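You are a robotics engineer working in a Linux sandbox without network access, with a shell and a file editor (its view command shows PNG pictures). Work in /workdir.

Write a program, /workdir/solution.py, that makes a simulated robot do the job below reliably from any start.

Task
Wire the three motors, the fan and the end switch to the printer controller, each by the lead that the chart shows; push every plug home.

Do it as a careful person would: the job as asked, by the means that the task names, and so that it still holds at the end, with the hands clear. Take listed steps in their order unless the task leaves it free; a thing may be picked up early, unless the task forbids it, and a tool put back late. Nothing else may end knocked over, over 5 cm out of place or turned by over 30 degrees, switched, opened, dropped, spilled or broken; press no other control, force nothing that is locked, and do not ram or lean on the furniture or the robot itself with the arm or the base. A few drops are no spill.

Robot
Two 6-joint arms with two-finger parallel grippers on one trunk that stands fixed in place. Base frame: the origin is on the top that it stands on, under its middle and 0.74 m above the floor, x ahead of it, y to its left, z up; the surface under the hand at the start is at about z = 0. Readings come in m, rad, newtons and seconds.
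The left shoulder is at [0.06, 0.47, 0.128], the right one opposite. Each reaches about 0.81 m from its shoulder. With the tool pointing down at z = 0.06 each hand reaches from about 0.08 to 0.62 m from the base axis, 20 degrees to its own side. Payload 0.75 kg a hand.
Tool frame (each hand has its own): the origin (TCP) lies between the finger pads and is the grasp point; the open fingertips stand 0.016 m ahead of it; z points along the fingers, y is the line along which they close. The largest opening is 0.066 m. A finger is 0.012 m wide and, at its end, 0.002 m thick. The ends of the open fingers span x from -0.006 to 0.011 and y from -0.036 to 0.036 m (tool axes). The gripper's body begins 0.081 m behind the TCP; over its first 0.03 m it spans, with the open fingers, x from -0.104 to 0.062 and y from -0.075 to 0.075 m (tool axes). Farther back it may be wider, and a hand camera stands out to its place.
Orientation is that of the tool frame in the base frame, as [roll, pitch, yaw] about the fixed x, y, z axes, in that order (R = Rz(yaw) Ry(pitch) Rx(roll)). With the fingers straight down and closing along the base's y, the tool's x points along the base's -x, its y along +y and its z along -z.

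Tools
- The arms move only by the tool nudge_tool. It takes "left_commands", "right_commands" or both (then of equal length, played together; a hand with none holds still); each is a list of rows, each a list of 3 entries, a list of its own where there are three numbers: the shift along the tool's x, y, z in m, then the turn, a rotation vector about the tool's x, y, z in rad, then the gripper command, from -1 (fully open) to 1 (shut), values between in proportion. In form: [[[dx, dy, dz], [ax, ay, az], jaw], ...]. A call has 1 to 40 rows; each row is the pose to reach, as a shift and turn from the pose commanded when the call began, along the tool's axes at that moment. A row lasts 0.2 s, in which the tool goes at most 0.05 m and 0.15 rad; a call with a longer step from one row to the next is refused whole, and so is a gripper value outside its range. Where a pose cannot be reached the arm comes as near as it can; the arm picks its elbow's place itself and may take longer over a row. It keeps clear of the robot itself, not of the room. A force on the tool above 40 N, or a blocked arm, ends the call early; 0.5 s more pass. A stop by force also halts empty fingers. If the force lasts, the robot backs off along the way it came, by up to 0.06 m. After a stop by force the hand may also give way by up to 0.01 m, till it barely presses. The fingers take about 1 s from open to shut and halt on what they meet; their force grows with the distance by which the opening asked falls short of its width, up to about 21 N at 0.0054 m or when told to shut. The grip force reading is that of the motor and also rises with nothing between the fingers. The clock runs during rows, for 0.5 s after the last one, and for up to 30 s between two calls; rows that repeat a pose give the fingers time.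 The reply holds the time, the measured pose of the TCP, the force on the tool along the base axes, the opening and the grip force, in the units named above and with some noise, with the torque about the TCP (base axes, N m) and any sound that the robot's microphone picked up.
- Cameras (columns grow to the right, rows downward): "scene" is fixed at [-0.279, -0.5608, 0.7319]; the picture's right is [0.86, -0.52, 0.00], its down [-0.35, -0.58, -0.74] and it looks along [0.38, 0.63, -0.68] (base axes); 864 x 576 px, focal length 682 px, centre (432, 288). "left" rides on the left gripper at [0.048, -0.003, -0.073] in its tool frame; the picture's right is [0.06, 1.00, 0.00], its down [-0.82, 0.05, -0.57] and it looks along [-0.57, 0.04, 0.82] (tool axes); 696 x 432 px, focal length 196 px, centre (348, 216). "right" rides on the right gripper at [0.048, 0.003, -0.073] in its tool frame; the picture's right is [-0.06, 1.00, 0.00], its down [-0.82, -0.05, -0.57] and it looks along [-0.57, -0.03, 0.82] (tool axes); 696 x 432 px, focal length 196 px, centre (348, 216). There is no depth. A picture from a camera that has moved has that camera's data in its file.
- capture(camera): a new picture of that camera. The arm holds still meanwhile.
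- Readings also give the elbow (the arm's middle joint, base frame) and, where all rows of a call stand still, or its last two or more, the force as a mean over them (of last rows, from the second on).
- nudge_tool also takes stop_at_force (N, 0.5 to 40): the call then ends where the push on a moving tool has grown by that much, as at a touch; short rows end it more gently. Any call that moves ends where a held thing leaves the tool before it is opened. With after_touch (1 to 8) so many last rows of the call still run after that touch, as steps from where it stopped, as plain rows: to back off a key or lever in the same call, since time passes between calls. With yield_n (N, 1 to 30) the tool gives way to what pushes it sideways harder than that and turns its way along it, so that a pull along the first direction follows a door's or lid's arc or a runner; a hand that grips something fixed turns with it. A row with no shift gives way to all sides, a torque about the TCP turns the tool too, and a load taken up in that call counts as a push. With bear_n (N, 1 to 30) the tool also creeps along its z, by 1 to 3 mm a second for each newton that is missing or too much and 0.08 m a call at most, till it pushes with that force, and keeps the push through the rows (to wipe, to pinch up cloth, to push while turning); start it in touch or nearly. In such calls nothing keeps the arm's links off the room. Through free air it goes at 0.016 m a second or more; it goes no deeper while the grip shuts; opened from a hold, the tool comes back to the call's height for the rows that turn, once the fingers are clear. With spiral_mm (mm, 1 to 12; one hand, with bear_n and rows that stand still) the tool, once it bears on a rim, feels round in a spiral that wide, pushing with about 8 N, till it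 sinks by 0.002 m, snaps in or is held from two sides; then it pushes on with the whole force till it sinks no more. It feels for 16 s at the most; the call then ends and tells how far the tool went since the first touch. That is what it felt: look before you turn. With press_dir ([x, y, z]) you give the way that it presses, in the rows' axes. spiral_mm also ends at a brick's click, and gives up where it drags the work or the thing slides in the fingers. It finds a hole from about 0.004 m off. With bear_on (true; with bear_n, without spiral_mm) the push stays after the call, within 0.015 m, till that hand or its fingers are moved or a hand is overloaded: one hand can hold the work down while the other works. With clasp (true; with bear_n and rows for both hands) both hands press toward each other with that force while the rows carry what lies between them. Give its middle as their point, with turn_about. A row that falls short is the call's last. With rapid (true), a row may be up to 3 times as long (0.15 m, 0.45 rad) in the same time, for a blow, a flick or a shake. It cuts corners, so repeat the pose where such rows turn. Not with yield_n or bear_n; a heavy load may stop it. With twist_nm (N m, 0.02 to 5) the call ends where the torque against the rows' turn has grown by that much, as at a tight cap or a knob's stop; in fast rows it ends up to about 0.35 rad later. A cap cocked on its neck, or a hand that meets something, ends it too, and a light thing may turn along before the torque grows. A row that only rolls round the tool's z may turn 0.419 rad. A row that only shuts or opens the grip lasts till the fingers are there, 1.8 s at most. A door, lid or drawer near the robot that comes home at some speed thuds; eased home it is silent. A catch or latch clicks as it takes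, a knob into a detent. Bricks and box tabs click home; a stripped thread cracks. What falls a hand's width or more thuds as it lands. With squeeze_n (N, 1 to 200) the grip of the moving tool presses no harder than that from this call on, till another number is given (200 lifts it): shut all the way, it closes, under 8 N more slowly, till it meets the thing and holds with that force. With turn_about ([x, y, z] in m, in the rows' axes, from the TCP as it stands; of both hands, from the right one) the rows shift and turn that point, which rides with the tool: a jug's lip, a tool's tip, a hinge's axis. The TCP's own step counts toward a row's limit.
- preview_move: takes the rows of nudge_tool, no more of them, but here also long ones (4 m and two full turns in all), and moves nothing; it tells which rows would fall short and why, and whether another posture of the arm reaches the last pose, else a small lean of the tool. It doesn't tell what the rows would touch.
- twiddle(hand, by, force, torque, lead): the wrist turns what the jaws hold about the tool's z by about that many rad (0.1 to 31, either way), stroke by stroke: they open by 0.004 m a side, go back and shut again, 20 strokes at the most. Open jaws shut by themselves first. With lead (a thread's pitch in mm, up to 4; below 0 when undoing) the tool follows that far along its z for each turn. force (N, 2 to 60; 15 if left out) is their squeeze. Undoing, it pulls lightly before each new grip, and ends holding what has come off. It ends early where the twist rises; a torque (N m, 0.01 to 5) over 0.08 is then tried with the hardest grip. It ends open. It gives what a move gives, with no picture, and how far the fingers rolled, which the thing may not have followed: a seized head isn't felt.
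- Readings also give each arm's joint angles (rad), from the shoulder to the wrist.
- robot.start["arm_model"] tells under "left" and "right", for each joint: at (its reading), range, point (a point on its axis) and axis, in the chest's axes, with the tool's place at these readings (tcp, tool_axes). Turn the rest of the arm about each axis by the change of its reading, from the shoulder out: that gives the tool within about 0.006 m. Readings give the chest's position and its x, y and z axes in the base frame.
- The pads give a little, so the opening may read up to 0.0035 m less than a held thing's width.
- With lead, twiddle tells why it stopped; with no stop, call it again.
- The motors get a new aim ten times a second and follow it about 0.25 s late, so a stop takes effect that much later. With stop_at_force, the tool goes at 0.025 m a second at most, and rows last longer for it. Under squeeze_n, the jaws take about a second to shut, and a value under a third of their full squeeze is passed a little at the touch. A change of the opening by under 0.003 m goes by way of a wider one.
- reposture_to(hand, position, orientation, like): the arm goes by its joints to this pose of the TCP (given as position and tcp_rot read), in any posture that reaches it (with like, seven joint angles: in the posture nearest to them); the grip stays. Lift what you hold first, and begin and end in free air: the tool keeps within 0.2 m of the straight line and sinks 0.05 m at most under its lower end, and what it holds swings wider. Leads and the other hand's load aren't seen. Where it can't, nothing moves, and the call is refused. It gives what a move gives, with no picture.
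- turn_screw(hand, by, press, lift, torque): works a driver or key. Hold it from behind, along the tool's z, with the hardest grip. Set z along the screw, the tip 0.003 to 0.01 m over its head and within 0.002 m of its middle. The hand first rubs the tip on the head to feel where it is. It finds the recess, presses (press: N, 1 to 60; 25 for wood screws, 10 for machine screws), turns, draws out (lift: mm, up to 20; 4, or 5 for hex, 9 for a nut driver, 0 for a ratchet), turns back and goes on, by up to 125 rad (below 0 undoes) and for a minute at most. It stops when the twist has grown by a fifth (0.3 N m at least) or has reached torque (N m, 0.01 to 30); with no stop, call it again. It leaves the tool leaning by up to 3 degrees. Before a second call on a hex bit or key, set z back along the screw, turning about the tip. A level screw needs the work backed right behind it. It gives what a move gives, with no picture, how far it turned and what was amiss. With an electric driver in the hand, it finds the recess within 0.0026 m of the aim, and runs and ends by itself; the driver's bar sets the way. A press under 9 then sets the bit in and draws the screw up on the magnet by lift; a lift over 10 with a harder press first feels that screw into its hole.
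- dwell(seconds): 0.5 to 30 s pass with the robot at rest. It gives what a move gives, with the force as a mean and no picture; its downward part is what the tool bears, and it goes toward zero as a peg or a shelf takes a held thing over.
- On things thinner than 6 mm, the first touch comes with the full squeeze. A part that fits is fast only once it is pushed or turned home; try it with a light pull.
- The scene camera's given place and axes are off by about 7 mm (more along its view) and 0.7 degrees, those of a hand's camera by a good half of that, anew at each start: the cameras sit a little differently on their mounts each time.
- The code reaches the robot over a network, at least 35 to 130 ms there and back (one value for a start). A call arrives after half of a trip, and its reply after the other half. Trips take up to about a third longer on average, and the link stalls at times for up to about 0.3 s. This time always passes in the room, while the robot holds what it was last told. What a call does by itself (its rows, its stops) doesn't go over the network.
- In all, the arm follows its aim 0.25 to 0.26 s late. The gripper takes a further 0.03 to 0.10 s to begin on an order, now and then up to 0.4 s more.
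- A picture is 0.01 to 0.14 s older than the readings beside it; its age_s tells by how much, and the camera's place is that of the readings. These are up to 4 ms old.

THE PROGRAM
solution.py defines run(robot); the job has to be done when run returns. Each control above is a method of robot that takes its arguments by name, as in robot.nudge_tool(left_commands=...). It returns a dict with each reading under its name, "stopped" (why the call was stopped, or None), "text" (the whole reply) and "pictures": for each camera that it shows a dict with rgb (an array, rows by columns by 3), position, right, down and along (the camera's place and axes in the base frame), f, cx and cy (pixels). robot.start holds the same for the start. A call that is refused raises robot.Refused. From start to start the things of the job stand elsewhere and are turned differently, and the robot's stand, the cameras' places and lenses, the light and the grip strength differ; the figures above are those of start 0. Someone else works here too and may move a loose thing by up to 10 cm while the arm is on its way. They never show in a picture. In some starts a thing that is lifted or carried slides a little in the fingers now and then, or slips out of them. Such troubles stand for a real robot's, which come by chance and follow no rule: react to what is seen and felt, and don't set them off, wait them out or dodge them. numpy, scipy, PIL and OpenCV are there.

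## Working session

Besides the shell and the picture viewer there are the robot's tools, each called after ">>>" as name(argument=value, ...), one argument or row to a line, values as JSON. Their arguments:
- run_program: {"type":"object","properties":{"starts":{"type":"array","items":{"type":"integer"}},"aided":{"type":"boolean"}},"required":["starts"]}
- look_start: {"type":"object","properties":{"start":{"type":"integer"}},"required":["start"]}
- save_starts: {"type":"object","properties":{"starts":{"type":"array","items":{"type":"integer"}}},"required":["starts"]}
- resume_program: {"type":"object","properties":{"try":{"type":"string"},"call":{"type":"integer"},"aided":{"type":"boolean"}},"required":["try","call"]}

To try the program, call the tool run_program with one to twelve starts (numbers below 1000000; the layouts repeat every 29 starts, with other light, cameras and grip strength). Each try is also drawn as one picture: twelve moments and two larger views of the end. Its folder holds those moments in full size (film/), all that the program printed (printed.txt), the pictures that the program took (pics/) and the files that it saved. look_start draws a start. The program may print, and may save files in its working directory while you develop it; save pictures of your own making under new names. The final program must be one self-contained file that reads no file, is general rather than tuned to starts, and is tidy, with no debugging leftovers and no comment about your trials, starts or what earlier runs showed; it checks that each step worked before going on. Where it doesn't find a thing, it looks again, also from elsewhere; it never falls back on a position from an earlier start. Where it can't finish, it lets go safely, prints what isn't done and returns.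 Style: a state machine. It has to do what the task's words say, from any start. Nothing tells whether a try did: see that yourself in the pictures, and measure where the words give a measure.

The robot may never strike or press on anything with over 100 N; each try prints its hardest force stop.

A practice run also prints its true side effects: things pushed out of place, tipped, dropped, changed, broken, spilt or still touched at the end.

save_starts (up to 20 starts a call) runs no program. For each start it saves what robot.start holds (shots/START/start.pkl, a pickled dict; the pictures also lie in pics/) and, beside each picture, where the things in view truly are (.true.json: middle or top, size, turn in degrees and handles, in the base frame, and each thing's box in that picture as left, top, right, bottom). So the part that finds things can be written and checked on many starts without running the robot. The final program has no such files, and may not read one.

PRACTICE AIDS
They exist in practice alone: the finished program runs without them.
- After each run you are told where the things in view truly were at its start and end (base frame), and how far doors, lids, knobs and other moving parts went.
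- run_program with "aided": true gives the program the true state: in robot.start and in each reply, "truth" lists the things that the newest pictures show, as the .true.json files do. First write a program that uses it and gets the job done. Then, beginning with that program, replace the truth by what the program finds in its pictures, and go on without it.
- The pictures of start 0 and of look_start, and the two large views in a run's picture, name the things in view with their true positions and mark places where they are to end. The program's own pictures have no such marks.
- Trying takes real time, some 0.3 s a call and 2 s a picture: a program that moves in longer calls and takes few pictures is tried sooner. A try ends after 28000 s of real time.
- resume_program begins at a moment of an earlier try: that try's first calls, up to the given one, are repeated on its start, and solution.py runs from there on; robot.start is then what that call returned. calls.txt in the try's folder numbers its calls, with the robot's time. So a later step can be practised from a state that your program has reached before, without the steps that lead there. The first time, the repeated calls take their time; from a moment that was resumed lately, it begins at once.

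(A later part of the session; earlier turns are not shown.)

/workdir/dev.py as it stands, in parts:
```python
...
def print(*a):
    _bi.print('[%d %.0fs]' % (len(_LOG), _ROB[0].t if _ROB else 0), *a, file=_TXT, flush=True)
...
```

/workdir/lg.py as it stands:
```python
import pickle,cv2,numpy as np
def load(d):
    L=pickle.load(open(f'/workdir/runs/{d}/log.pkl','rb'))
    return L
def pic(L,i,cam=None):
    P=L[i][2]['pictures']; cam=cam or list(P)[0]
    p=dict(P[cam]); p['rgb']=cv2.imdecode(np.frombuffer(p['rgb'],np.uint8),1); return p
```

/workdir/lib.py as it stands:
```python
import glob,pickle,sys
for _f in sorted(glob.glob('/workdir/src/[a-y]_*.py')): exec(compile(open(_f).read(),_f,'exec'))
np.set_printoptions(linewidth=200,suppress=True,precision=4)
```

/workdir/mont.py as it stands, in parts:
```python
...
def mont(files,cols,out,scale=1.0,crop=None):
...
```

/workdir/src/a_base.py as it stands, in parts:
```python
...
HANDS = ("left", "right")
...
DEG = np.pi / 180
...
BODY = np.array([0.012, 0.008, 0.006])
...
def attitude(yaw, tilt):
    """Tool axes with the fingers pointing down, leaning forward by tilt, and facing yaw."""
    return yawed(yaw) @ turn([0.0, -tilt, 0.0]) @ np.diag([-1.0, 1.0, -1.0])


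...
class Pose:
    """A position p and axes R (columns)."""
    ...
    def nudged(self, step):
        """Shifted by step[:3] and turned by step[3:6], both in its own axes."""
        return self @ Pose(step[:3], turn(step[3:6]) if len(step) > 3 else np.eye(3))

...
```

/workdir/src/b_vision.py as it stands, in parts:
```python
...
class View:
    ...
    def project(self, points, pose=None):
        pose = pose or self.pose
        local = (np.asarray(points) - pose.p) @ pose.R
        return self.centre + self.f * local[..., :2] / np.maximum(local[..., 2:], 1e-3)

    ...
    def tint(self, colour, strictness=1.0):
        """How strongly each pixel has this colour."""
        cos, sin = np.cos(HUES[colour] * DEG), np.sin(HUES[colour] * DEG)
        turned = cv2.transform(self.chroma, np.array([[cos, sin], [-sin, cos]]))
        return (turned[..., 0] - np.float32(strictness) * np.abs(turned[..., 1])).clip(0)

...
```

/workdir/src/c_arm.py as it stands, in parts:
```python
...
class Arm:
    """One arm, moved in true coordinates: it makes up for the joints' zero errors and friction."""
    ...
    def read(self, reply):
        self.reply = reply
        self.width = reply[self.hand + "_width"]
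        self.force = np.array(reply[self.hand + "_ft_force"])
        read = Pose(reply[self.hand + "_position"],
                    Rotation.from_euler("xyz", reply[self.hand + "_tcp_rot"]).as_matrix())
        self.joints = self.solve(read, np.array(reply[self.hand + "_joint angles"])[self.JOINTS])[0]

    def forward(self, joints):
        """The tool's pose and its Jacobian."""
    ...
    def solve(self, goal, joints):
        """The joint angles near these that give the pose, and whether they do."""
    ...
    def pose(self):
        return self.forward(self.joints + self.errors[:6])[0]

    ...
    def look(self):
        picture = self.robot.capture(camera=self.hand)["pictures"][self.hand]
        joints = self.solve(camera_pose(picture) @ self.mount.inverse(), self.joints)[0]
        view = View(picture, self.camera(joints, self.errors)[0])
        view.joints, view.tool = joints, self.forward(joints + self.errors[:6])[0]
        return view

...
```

View /workdir/v/a.png

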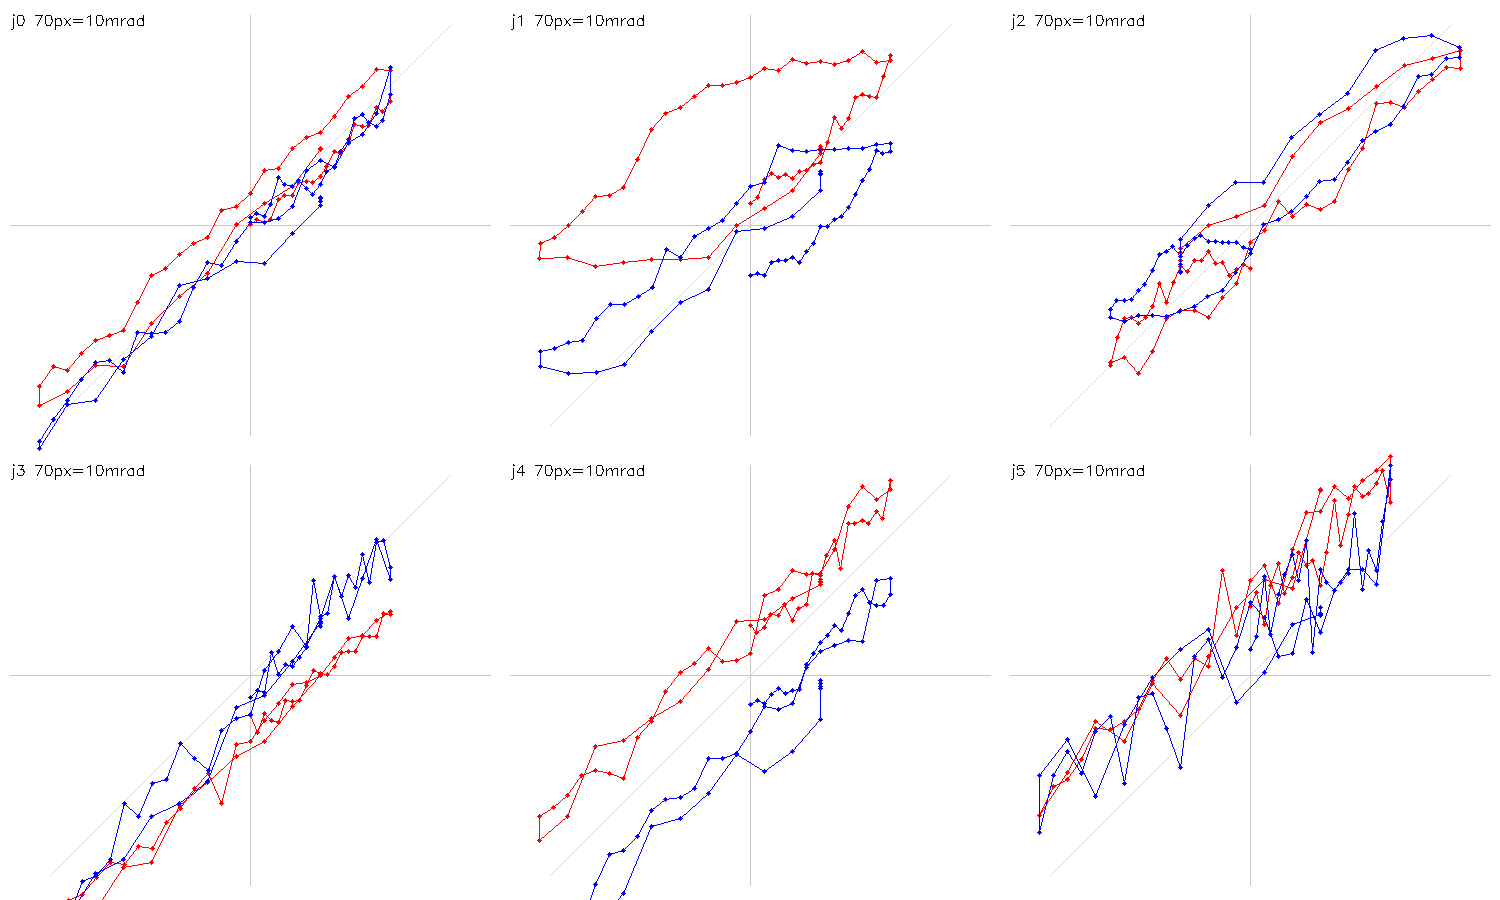

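```bash
cd /workdir; python3 - <<'E'
from lib import *
from lg import *
for d in ('007_start1','008_start1'):
    D=pickle.load(open(f'runs/{d}/stair.pkl','rb'))
    for h in HANDS: print(d,h); print(D[h][-6:,6:12]*1e3)
L=load('008_start1')
for i in range(20,36): print(L[i][2]['left_position'],L[i][2]['left_tcp_rot'],L[i][2]['left_joint angles'],L[i][2]['left_ft_force'],L[i][2]['left_ft_torque'])
E
```

```text
007_start1 left
[[ 4.8956  1.765   5.7727 -7.4645  5.4769  9.7913]
 [10.6882  9.9875 -4.9445 -5.0946 18.263  17.0979]
 [10.7988  9.0622 -3.3745 -5.1135 15.3611 16.4908]
 [10.8405  9.3745 -3.9196 -5.0764 15.5914 16.4347]
 [10.911   9.9882 -5.3561 -4.8994 17.0675 18.0251]
 [10.9517 10.3007 -5.9052 -4.859  17.3009 17.9664]]
007_start1 right
[[-0.743   2.1949  0.5063  3.7541 -9.3446  6.6384]
 [ 3.3402  3.5467 -1.71    3.7366 -6.5471 12.1222]
 [ 3.1395  3.7135 -2.3092  3.9359 -6.2233 11.6607]
 [ 3.0825  3.8812 -2.0452  3.8797 -7.2952  9.8934]
 [ 3.2703  4.1733 -2.3398  3.8683 -7.2308 10.0782]
 [ 3.0699  4.3413 -2.9396  4.0684 -6.9073  9.6159]]
008_start1 left
[[ 5.5298  4.982  -0.0081 -4.474  10.8924 12.3654]
 [10.7861 10.2611 -3.3798 -0.0841 12.9325 26.5593]
 [10.8277 10.5729 -3.9262 -0.0448 13.1645 26.5027]
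 [10.827  10.5727 -3.9257 -0.0456 13.1645 26.5033]
 [10.8687 10.8852 -4.4729 -0.0065 13.3966 26.4471]
 [10.9104 11.1978 -5.0201  0.0325 13.6287 26.3909]]
008_start1 right
[[ -1.2241   1.1734   2.7431   1.9204 -10.9126   7.1786]
 [  2.8108   4.8932  -2.1338   7.4434  -6.2963   8.5824]
 [  3.8877   7.588   -5.6884   6.9237  -1.2062   9.707 ]
 [  3.3218   7.1649  -5.6992   7.3439  -1.99     8.7457]
 [  3.3085   7.6244  -6.5941   7.5297  -1.6007   8.4701]
 [  3.8111   7.4118  -6.8117   7.6264  -0.7163   9.6886]]
[0.2225, 0.0019, 0.046] [3.106, 0.342, -3.137] [1.372, 0.555, 0.0, 1.419, -0.374, 1.162, 1.531] [-0.9, 2.8, 1.9] [0.18, -0.09, 0.03]
[0.2224, 0.002, 0.0459] [3.106, 0.342, -3.137] [1.372, 0.555, 0.0, 1.417, -0.374, 1.164, 1.532] [-0.7, 1.7, 0.2] [0.22, -0.03, 0.06]
[0.2212, 0.0019, 0.046] [3.105, 0.342, -3.138] [1.375, 0.557, 0.0, 1.417, -0.374, 1.164, 1.531] [-1.4, 5.9, 0.0] [0.08, -0.05, -0.01]
[0.221, 0.0012, 0.0451] [3.107, 0.339, -3.134] [1.375, 0.559, 0.0, 1.414, -0.37, 1.166, 1.534] [-0.6, -0.5, 1.0] [0.24, -0.03, 0.06]
[0.2205, 0.0011, 0.0448] [3.101, 0.339, -3.14] [1.375, 0.56, 0.0, 1.412, -0.37, 1.169, 1.531] [0.1, 6.7, 0.4] [-0.08, -0.06, -0.07]
[0.2184, 0.0002, 0.045] [3.105, 0.339, -3.137] [1.381, 0.56, 0.0, 1.412, -0.37, 1.168, 1.538] [-1.6, 5.7, 0.2] [-0.18, 0.08, -0.03]
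[0.2185, 0.0001, 0.045] [3.105, 0.34, -3.14] [1.381, 0.562, 0.0, 1.412, -0.37, 1.168, 1.534] [-0.8, 1.8, -0.3] [-0.06, -0.02, 0.0]
[0.2201, 0.0003, 0.045] [3.103, 0.342, -3.14] [1.379, 0.562, 0.0, 1.412, -0.374, 1.168, 1.532] [0.4, -1.2, 1.2] [0.23, -0.05, 0.06]
[0.2207, 0.0008, 0.0448] [3.103, 0.342, -3.142] [1.377, 0.562, 0.0, 1.412, -0.374, 1.166, 1.531] [0.2, -3.3, 0.9] [0.18, -0.04, 0.0]
[0.2223, 0.0014, 0.0439] [3.105, 0.344, -3.14] [1.374, 0.56, 0.0, 1.415, -0.377, 1.161, 1.531] [0.9, -5.5, 1.1] [0.06, 0.06, 0.06]
[0.2238, 0.0015, 0.0435] [3.105, 0.346, 3.14] [1.372, 0.56, 0.0, 1.417, -0.377, 1.157, 1.527] [0.8, -5.8, -0.9] [0.19, 0.1, 0.12]
[0.2243, 0.0016, 0.0437] [3.105, 0.347, 3.14] [1.37, 0.56, 0.0, 1.419, -0.38, 1.157, 1.529] [0.7, -2.2, -1.1] [-0.1, 0.07, 0.03]
[0.2251, 0.0017, 0.0437] [3.103, 0.347, 3.136] [1.37, 0.56, 0.0, 1.419, -0.38, 1.157, 1.525] [-0.2, -4.3, -0.6] [-0.07, 0.08, -0.01]
[0.2268, 0.0024, 0.0438] [3.101, 0.349, 3.129] [1.367, 0.56, 0.0, 1.419, -0.384, 1.155, 1.517] [2.2, -8.8, -0.7] [0.13, 0.13, 0.08]
[0.2272, 0.0029, 0.0433] [3.101, 0.351, 3.133] [1.365, 0.56, 0.0, 1.422, -0.384, 1.154, 1.52] [0.2, -2.1, -2.4] [-0.11, 0.04, -0.04]
[0.229, 0.0035, 0.0424] [3.103, 0.353, 3.131] [1.363, 0.559, 0.0, 1.426, -0.387, 1.147, 1.518] [1.7, -9.1, -1.8] [0.17, 0.09, 0.1]
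```

```bash
cd /workdir; python3 - <<'E'
from lib import *
from lg import *
class R: pass
for d in ('007_start1','008_start1'):
  L=load(d); r=R(); r.start=dict(L[0][2]); r.start['pictures']={c:pic(L,0,c) for c in ('left','right')}
  h='left'; a=Arm(r,h); cmd=a.forward(a.aim)[0]
  for i,(name,kw,rep,st) in enumerate(L[1:40],1):
    if h+'_commands' not in kw: continue
    row=kw[h+'_commands'][-1]; cmd=cmd.nudged(np.r_[row[0],row[1]])
    if i>2 and (i<30): print(i,cmd.p*1e3,(Rotation.from_matrix(cmd.R).as_euler('xyz')%(2*np.pi)).round(4),'|',np.array(rep[h+'_position'])*1e3,(np.array(rep[h+'_tcp_rot'])%(2*np.pi)).round(3),rep[h+'_ft_force'])
E
```

```text
3 [229.4653   2.8079  50.7466] [3.1213 0.348  3.1316] | [231.    2.2  54. ] [3.123 0.354 3.134] [0.6, -1.4, 3.9]
4 [229.4653   2.8079  50.7466] [3.1213 0.348  3.1316] | [231.    2.3  53.7] [3.123 0.354 3.134] [0.9, -1.5, 1.4]
5 [228.864    2.6062  50.4792] [3.1209 0.3471 3.1322] | [230.8   2.6  52.4] [3.119 0.354 3.133] [-0.5, 0.0, 2.9]
6 [228.2621   2.4053  50.2119] [3.1205 0.3461 3.1327] | [230.6   2.7  51.3] [3.117 0.353 3.133] [-1.2, 2.9, 2.2]
7 [227.6596   2.2053  49.9447] [3.1201 0.3452 3.1332] | [230.6   2.7  51.2] [3.117 0.353 3.133] [-0.8, 2.7, 1.5]
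8 [227.0567   2.0061  49.6775] [3.1196 0.3443 3.1337] | [230.5   2.7  50.9] [3.117 0.353 3.133] [-0.1, 1.2, 2.8]
9 [226.4531   1.8078  49.4104] [3.1192 0.3433 3.1343] | [230.2   3.   49.6] [3.114 0.352 3.133] [-1.0, 4.5, 1.1]
10 [225.849    1.6103  49.1433] [3.1188 0.3424 3.1348] | [229.7   2.9  49.3] [3.114 0.352 3.133] [0.3, 2.6, 2.2]
11 [225.2444   1.4137  48.8763] [3.1183 0.3414 3.1353] | [228.8   2.5  49.3] [3.116 0.352 3.133] [0.0, 3.0, 0.7]
12 [224.6393   1.2179  48.6094] [3.1179 0.3405 3.1358] | [227.9   2.1  48.8] [3.116 0.352 3.133] [0.1, -1.1, 1.3]
13 [224.0335   1.023   48.3425] [3.1174 0.3396 3.1363] | [227.7   2.1  48.7] [3.116 0.352 3.131] [-0.2, 3.0, 0.8]
14 [223.4273   0.8289  48.0757] [3.117  0.3386 3.1369] | [226.8   1.8  48.9] [3.116 0.352 3.133] [0.0, 3.4, 1.1]
15 [222.8205   0.6357  47.809 ] [3.1165 0.3377 3.1374] | [225.9   2.   48.6] [3.116 0.351 3.14 ] [-0.6, 5.8, 0.4]
16 [222.2132   0.4434  47.5423] [3.1161 0.3368 3.1379] | [225.2   2.   47.4] [3.113 0.351 3.14 ] [-0.8, 6.3, 0.6]
17 [221.6054   0.2519  47.2757] [3.1156 0.3359 3.1384] | [224.7   1.8  47.3] [3.113 0.351 3.14 ] [-1.7, 5.8, 0.5]
18 [220.997    0.0612  47.0092] [3.1152 0.3349 3.1389] | [223.1   2.5  46.7] [3.105 0.342 3.14 ] [-0.7, 9.6, -0.7]
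19 [220.3881  -0.1285  46.7427] [3.1147 0.334  3.1394] | [223.1   2.4  46.7] [3.105 0.342 3.14 ] [-1.3, 7.1, 1.2]
20 [219.7787  -0.3174  46.4764] [3.1143 0.3331 3.1399] | [223.1   2.3  46.6] [3.105 0.342 3.14 ] [-1.0, 5.9, 0.8]
21 [219.1687  -0.5055  46.21  ] [3.1138 0.3322 3.1404] | [222.1   2.   46.3] [3.105 0.342 3.138] [-1.0, 3.6, 2.4]
22 [218.5582  -0.6927  45.9438] [3.1133 0.3312 3.1409] | [221.    1.6  45.4] [3.103 0.342 3.137] [-1.7, 6.6, 0.8]
23 [217.9472  -0.879   45.6776] [3.1129 0.3303 3.1415] | [221.    1.5  45.4] [3.103 0.342 3.137] [-1.1, 5.7, 0.0]
24 [217.3357  -1.0645  45.4115] [3.1124 0.3294 3.142 ] | [219.6   1.2  45.4] [3.103 0.342 3.137] [-1.3, 6.4, 1.1]
25 [217.3357  -1.0645  45.4115] [3.1124 0.3294 3.142 ] | [219.6   1.1  45.4] [3.103 0.342 3.137] [-1.4, 5.8, 1.0]
26 [218.5582  -0.6927  45.9438] [3.1133 0.3312 3.1409] | [219.6   1.   45.3] [3.103 0.342 3.137] [-1.2, 5.0, 0.2]
27 [219.7787  -0.3174  46.4764] [3.1143 0.3331 3.1399] | [219.6   1.   45.3] [3.103 0.342 3.137] [-0.5, 3.8, -0.2]
28 [220.997    0.0612  47.0092] [3.1152 0.3349 3.1389] | [220.1   1.2  45.2] [3.103 0.342 3.137] [-1.2, 4.7, -0.2]
29 [222.2132   0.4434  47.5423] [3.1161 0.3368 3.1379] | [221.9   1.4  45.4] [3.101 0.342 3.137] [0.3, 0.4, -0.2]
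3 [229.7188   2.6432  51.4592] [3.1225 0.3484 3.1322] | [230.8   2.8  53.6] [3.119 0.354 3.135] [0.1, 2.0, 2.4]
4 [229.7188   2.6432  51.4592] [3.1225 0.3484 3.1322] | [230.9   2.5  52.1] [3.121 0.354 3.141] [-0.1, 3.5, 0.1]
5 [229.1173   2.4408  51.1917] [3.1221 0.3474 3.1327] | [231.    2.4  51.7] [3.121 0.356 3.141] [-1.2, 3.7, 1.8]
6 [228.5152   2.2394  50.9243] [3.1216 0.3465 3.1333] | [230.7   2.6  50.4] [3.117 0.353 3.137] [-0.7, 1.1, 1.7]
7 [227.9126   2.0387  50.6569] [3.1212 0.3455 3.1338] | [230.7   2.7  50.3] [3.117 0.354 3.142] [-0.2, -2.1, 1.9]
8 [227.3094   1.839   50.3896] [3.1208 0.3446 3.1343] | [229.3   2.7  50.1] [3.117 0.354 3.142] [-1.1, 1.8, 1.6]
9 [226.7057   1.64    50.1224] [3.1204 0.3437 3.1348] | [228.5   2.9  49.7] [3.114 0.351 3.138] [-1.0, 5.6, -0.5]
10 [226.1015   1.4419  49.8552] [3.1199 0.3427 3.1353] | [228.4   2.9  49.5] [3.116 0.351 3.14 ] [-1.0, 4.7, 1.0]
11 [225.4967   1.2447  49.5881] [3.1195 0.3418 3.1359] | [227.6   2.6  49.4] [3.116 0.351 3.142] [-0.8, 1.9, 1.0]
12 [224.8913   1.0483  49.3211] [3.1191 0.3409 3.1364] | [227.2   2.7  49.2] [3.115 0.349 3.141] [-1.0, 4.1, 0.3]
13 [224.2854   0.8528  49.0541] [3.1186 0.3399 3.1369] | [226.9   3.2  49.1] [3.112 0.347 3.143] [-0.8, 5.0, 0.6]
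14 [223.679    0.6581  48.7872] [3.1182 0.339  3.1374] | [226.5   3.2  48.8] [3.11  0.347 3.138] [-0.2, 3.3, 1.8]
15 [223.0721   0.4643  48.5203] [3.1177 0.338  3.1379] | [225.9   3.1  48. ] [3.108 0.347 3.141] [-0.4, 3.2, 1.1]
16 [222.4646   0.2714  48.2536] [3.1173 0.3371 3.1384] | [224.8   2.6  47. ] [3.108 0.346 3.147] [-1.3, 6.9, 0.1]
17 [221.8565   0.0793  47.9869] [3.1168 0.3362 3.1389] | [224.5   2.5  46.9] [3.109 0.344 3.141] [-0.4, 3.3, 1.4]
18 [221.248   -0.1119  47.7202] [3.1164 0.3353 3.1395] | [223.9   2.7  47.1] [3.106 0.344 3.145] [-0.9, 0.8, 0.6]
19 [220.6389  -0.3023  47.4536] [3.1159 0.3343 3.14  ] | [222.7   2.   46.1] [3.106 0.344 3.146] [-0.5, 5.6, 0.1]
20 [220.0293  -0.4918  47.1871] [3.1154 0.3334 3.1405] | [222.5   1.9  46. ] [3.106 0.342 3.146] [-0.9, 2.8, 1.9]
21 [219.4191  -0.6805  46.9207] [3.115  0.3325 3.141 ] | [222.4   2.   45.9] [3.106 0.342 3.146] [-0.7, 1.7, 0.2]
22 [218.8084  -0.8683  46.6543] [3.1145 0.3315 3.1415] | [221.2   1.9  46. ] [3.105 0.342 3.145] [-1.4, 5.9, 0.0]
23 [218.1973  -1.0552  46.388 ] [3.114  0.3306 3.142 ] | [221.    1.2  45.1] [3.107 0.339 3.149] [-0.6, -0.5, 1.0]
24 [217.5855  -1.2412  46.1218] [3.1136 0.3297 3.1425] | [220.5   1.1  44.8] [3.101 0.339 3.143] [0.1, 6.7, 0.4]
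25 [217.5855  -1.2412  46.1218] [3.1136 0.3297 3.1425] | [218.4   0.2  45. ] [3.105 0.339 3.146] [-1.6, 5.7, 0.2]
26 [218.8084  -0.8683  46.6543] [3.1145 0.3315 3.1415] | [218.5   0.1  45. ] [3.105 0.34  3.143] [-0.8, 1.8, -0.3]
27 [220.0293  -0.4918  47.1871] [3.1154 0.3334 3.1405] | [220.1   0.3  45. ] [3.103 0.342 3.143] [0.4, -1.2, 1.2]
28 [221.248   -0.1119  47.7202] [3.1164 0.3353 3.1395] | [220.7   0.8  44.8] [3.103 0.342 3.141] [0.2, -3.3, 0.9]
29 [222.4646   0.2714  48.2536] [3.1173 0.3371 3.1384] | [222.3   1.4  43.9] [3.105 0.344 3.143] [0.9, -5.5, 1.1]
```

```bash
cd /workdir; python3 - <<'E'
from lib import *
from lg import *
class R: pass
for d in ('007_start1',):
  L=load(d); r=R(); r.start=dict(L[0][2]); r.start['pictures']={c:pic(L,0,c) for c in ('left','right')}
  h='left'; a=Arm(r,h); cmd=a.forward(a.aim)[0]; K=np.array([62,265,227,55,125,10])
  for i,(name,kw,rep,st) in enumerate(L[1:52],1):
    if h+'_commands' not in kw: continue
    row=kw[h+'_commands'][-1]; cmd=cmd.nudged(np.r_[row[0],row[1]]); a.read(rep); aim=a.solve(cmd,a.joints)[0]
    if i==3: base=aim
    J=a.forward(a.joints)[1]; tau=J.T@np.r_[rep[h+'_ft_force'],rep[h+'_ft_torque']]
    if i>2: print(i,round((aim-base)[0]*1e3),((np.array(rep[h+'_joint angles'])[a.JOINTS]-base)*1e3).round(0),((a.joints-base)*1e3).round(1),tau.round(2))
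E
```

```text
3 0 [-0. -2. -8. -5.  7.  3.] [-0.7 -2.2 -6.5 -5.   6.6  0.8] [-0.16 -1.8  -1.34 -0.25 -0.04  0.04]
4 0 [-0.  0. -6. -5.  7.  3.] [-0.7 -2.1 -5.6 -5.1  5.6  1.2] [-0.28 -0.61 -0.7  -0.13 -0.09  0.05]
5 1 [-0.  1. -6. -5.  7.  3.] [-0.1  0.9 -5.9 -5.9  7.1  2. ] [ 0.09 -1.22 -0.6  -0.01  0.24  0.06]
6 2 [-0.  3. -6. -5.  7.  3.] [ 0.   3.2 -6.2 -5.2  7.3  2.6] [ 0.1  -0.77  0.38 -0.04  0.66 -0.06]
7 3 [-0.  3. -6. -5.  7.  3.] [ 0.   3.3 -6.1 -5.3  7.1  2.7] [-0.06 -0.48  0.46 -0.03  0.58 -0.04]
8 4 [-0.  5. -6. -5.  7.  3.] [ 0.2  3.6 -5.6 -5.4  6.4  3.2] [-0.21 -1.1  -0.25 -0.21  0.44 -0.02]
9 5 [ 2.  7. -6. -5.  7.  5.] [ 0.6  6.2 -5.5 -5.   7.1  4.2] [-0.22 -0.25  1.01 -0.02  0.82 -0.05]
10 6 [ 2.  7. -6. -5.  7.  6.] [ 1.7  6.6 -5.1 -5.1  6.8  5.5] [-0.61 -0.83  0.18 -0.26  0.59  0.01]
11 7 [ 3.  8. -6. -5.  7.  6.] [ 3.5  6.  -4.1 -5.   5.   7.4] [-0.44 -0.17  0.63 -0.18  0.53 -0.05]
12 8 [ 7.  8. -6. -5.  7.  8.] [ 5.5  7.3 -4.6 -5.2  4.9  9.6] [ 0.17 -0.71 -0.69 -0.12 -0.21 -0.03]
13 9 [ 7.  8. -6. -5.  7.  8.] [ 5.9  6.9 -3.5 -5.3  3.7  8.3] [-0.36 -0.24  0.6  -0.1   0.52 -0.02]
14 10 [ 9.  8. -6. -5.  7. 12.] [ 7.8  7.4 -5.1 -5.1  6.1 11.6] [-0.54 -0.33  0.65 -0.11  0.62 -0.01]
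15 11 [10. 10. -6. -5.  9. 20.] [ 9.3  8.1 -5.6 -4.   8.9 19.2] [-0.56  0.06  1.45 -0.05  0.94 -0.05]
16 12 [12. 12. -6. -3. 11. 22.] [11.  11.2 -6.6 -4.4 10.5 21.7] [-0.58  0.07  1.62 -0.02  1.11 -0.04]
17 13 [12. 12. -6. -3. 11. 22.] [12.1 11.6 -7.  -4.4 10.8 22.7] [-0.08  0.07  1.53  0.2   0.99 -0.02]
18 14 [ 14.  15. -13.   5.  21.  19.] [ 12.3  14.6 -12.    5.3  21.2  17.9] [-1.13  0.87  2.87 -0.01  1.66 -0.02]
19 15 [ 14.  15. -13.   5.  21.  19.] [ 12.3  14.9 -12.5   5.4  21.4  17.9] [-0.49 -0.11  1.76  0.01  1.33 -0.02]
20 16 [ 14.  15. -13.   5.  21.  19.] [ 12.3  15.3 -13.    5.4  21.4  17.9] [-0.45  0.03  1.53  0.02  1.12 -0.02]
21 17 [ 16.  17. -13.   5.  21.  19.] [ 14.5  15.6 -12.4   5.2  20.7  18.4] [-0.08 -0.83  0.51 -0.08  0.78 -0.06]
22 18 [ 17.  19. -15.   5.  23.  19.] [ 17.   18.5 -14.1   5.   22.1  20.3] [-0.17 -0.03  1.66  0.15  1.12 -0.03]
23 19 [ 17.  19. -15.   5.  23.  19.] [ 17.   18.8 -14.6   5.   22.3  20.3] [-0.3   0.31  1.61  0.1   0.96 -0.04]
24 20 [ 21.  19. -15.   5.  23.  22.] [ 20.   18.9 -14.8   5.1  23.4  23. ] [-0.35 -0.1   1.58  0.08  1.18 -0.02]
25 20 [ 21.  19. -15.   5.  23.  22.] [ 20.   19.2 -15.3   5.1  23.6  22.9] [-0.22 -0.12  1.42  0.12  1.04 -0.01]
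26 18 [ 21.  19. -15.   5.  23.  22.] [ 20.1  19.7 -15.8   5.1  23.6  23. ] [-0.16  0.2   1.38  0.14  0.86 -0.03]
27 16 [ 21.  21. -17.   5.  23.  22.] [ 20.1  19.6 -15.8   5.1  23.6  23. ] [-0.35  0.32  1.13  0.04  0.67  0.01]
28 14 [ 19.  21. -17.   5.  23.  20.] [ 19.   19.5 -15.1   5.   22.8  22.2] [-0.13  0.37  1.4   0.16  0.8  -0.01]
29 12 [ 16.  21. -17.   5.  23.  17.] [ 15.4  21.  -18.4   5.1  25.3  18.2] [-0.18  0.03  0.06 -0.09 -0.02  0.  ]
30 10 [ 14.  21. -17.   4.  25.  15.] [ 12.8  20.  -16.7   4.9  24.   14.2] [-0.43  0.51  1.12  0.18  0.48  0.06]
31 8 [ 12.  21. -17.  -0.  20.  13.] [ 11.3  20.5 -17.6   1.8  20.8  14. ] [ 0.47 -0.4  -1.34 -0.01 -0.71 -0.01]
32 6 [ 12.  21. -13.  -0.  16.  15.] [ 11.4  19.  -11.6  -1.   13.8  14.9] [ 0.79 -0.61 -2.2  -0.03 -1.29 -0.01]
33 4 [  9.  21. -13.  -0.  16.  15.] [  9.1  18.7 -11.2  -2.1  14.   16.1] [-0.   -0.52 -0.91 -0.07 -0.36  0.04]
34 2 [  9.  19. -11.  -8.  14.  13.] [ 8.5 18.1 -8.9 -9.3 12.5 12.6] [ 0.42 -0.03 -1.69  0.02 -1.11  0.11]
35 0 [  9.  19. -10.  -8.  13.  10.] [  8.   18.9 -10.   -9.4  13.8  10.3] [ 0.58 -0.27 -2.02 -0.05 -1.36  0.04]
36 -2 [  3.  19. -10.  -8.  13.   6.] [ 3.6 17.7 -7.9 -9.7 11.4  6.6] [ 0.98 -0.77 -2.46  0.02 -1.46  0.06]
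37 -4 [  3.  19. -10.  -8.  13.   6.] [ 3.1 17.2 -7.  -9.7 10.9  6.3] [ 0.56 -0.41 -2.5  -0.15 -1.58  0.04]
38 -6 [ -0.  19.  -8. -10.  13.   3.] [-0.8 17.8 -8.  -9.9 12.2  3.4] [ 0.57 -0.14 -2.24 -0.06 -1.5   0.07]
39 -8 [ -2.  17.   1. -19.  -0.   3.] [ -1.4  17.6   1.1 -19.2   0.3   1.7] [ 0.24  0.   -2.73 -0.4  -1.9  -0.  ]
40 -10 [ -4.  17.   1. -19.  -0.   1.] [ -4.5  16.6   2.3 -20.4  -0.4   1.3] [ 0.64  0.42 -2.45 -0.23 -1.89 -0.02]
41 -12 [ -7.  17.   3. -19.  -0.  -4.] [ -8.2  17.3   0.5 -19.3   1.3  -3. ] [ 0.44  0.9  -1.2  -0.1  -1.33 -0.04]
42 -14 [-11.  15.   3. -19.  -1.  -6.] [-11.4  15.1   3.3 -19.3  -2.3  -5.8] [ 0.73  0.21 -2.66 -0.12 -1.96  0.04]
43 -16 [-11.  12.  10. -22.  -8.  -6.] [-11.7  10.1  11.4 -21.8 -10.8  -7.6] [ 0.78  0.68 -2.37 -0.02 -2.01  0.04]
44 -18 [-12.  10.  10. -22.  -8.  -9.] [-13.7   8.4  11.9 -21.8 -10.1 -11.8] [ 0.93  0.64 -2.28  0.06 -1.91  0.06]
45 -20 [-16.   7.  13. -22. -10. -13.] [-16.5   6.3  13.1 -23.7 -10.8 -12. ] [ 0.62  0.08 -2.83 -0.17 -1.98  0.04]
46 -22 [-16.   5.  17. -31. -10. -13.] [-16.8   2.4  18.8 -32.  -12.9 -12.4] [ 0.76  0.45 -2.43  0.01 -1.88  0.08]
47 -24 [-18.   3.  17. -31. -10. -16.] [-18.3   3.2  17.6 -32.1 -11.7 -15.8] [ 0.89  0.45 -2.02  0.05 -1.58  0.03]
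48 -26 [-19.   3.  17. -31. -12. -18.] [-20.1   2.3  18.3 -32.1 -12.7 -18.4] [ 0.71  0.25 -2.43 -0.08 -1.78  0.07]
49 -28 [-21.   0.  20. -33. -15. -21.] [-21.6   0.2  18.9 -32.7 -15.6 -21.9] [ 0.7   0.2  -2.61 -0.08 -1.91  0.06]
50 -30 [-25.  -2.  20. -33. -15. -21.] [-25.2  -1.7  19.6 -32.3 -16.8 -23.1] [ 0.72  0.29 -2.69 -0.17 -2.   -0.  ]
51 -30 [-25.  -2.  20. -33. -17. -21.] [-25.2  -2.4  19.  -32.  -15.6 -23.7] [ 1.08  0.13 -2.39  0.03 -1.77  0.01]
```

```bash
cd /workdir; cat >> lg.py <<'E'
class _R: pass
def arms_of(L,Arm):
    r=_R(); r.start=dict(L[0][2]); r.start['pictures']={c:pic(L,0,c) for c in ('left','right')}
    return {h:Arm(r,h) for h in ('left','right')}
def view_of(L,i,arms):
    h=L[i][1]['camera']; a=arms[h]; a.errors=L[i][3][('left','right').index(h)].copy()
    for j in range(i,-1,-1):
        if h+'_position' in L[j][2]: a.read(L[j][2]); break
    a.robot.capture=lambda camera:{'pictures':{camera:pic(L,i,camera)}}
    return a.look()
def show(v,S=1): return cv2.resize((v.rgb[...,::-1]*200).clip(0,255).astype(np.uint8),None,fx=S,fy=S,interpolation=cv2.INTER_CUBIC)
def wire(im,v,pose,half,S=1,col=(0,255,0),mid=(0,0,0)):
    import itertools
    C=np.array(list(itertools.product((-1,1),repeat=3)))*half+mid; P=(v.project(pose(C))*S*16-8).astype(int)
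    for a in range(8):
        for b in (1,2,4):
            if not a&b: cv2.line(im,tuple(map(int,P[a])),tuple(map(int,P[a|b])),col,1,cv2.LINE_AA,4)
E
python3 - <<'E'
from lib import *; from lg import *; from mont import mont
ims=[]
for d,idx in (('006_start1',(31,58)),('006_start9',(31,58))):
    L=load(d); A=arms_of(L,Arm)
    for i in idx:
        v=view_of(L,i,A); S=5; im=show(v,S)
        P=Pose([0,0,.0135],attitude(0,20*DEG).T); wire(im,v,v.tool@P,BODY,S)
        t=v.tint('blue'); ti=cv2.cvtColor(cv2.resize((t/t.max()*255).astype(np.uint8),None,fx=S,fy=S,interpolation=cv2.INTER_CUBIC),cv2.COLOR_GRAY2BGR)
        ims+=[x[120*S:220*S,308*S:388*S][::-1,::-1].copy() for x in (im,ti)]
mont(ims,4,'v/a.png')
E
```

```text
(no output)
```

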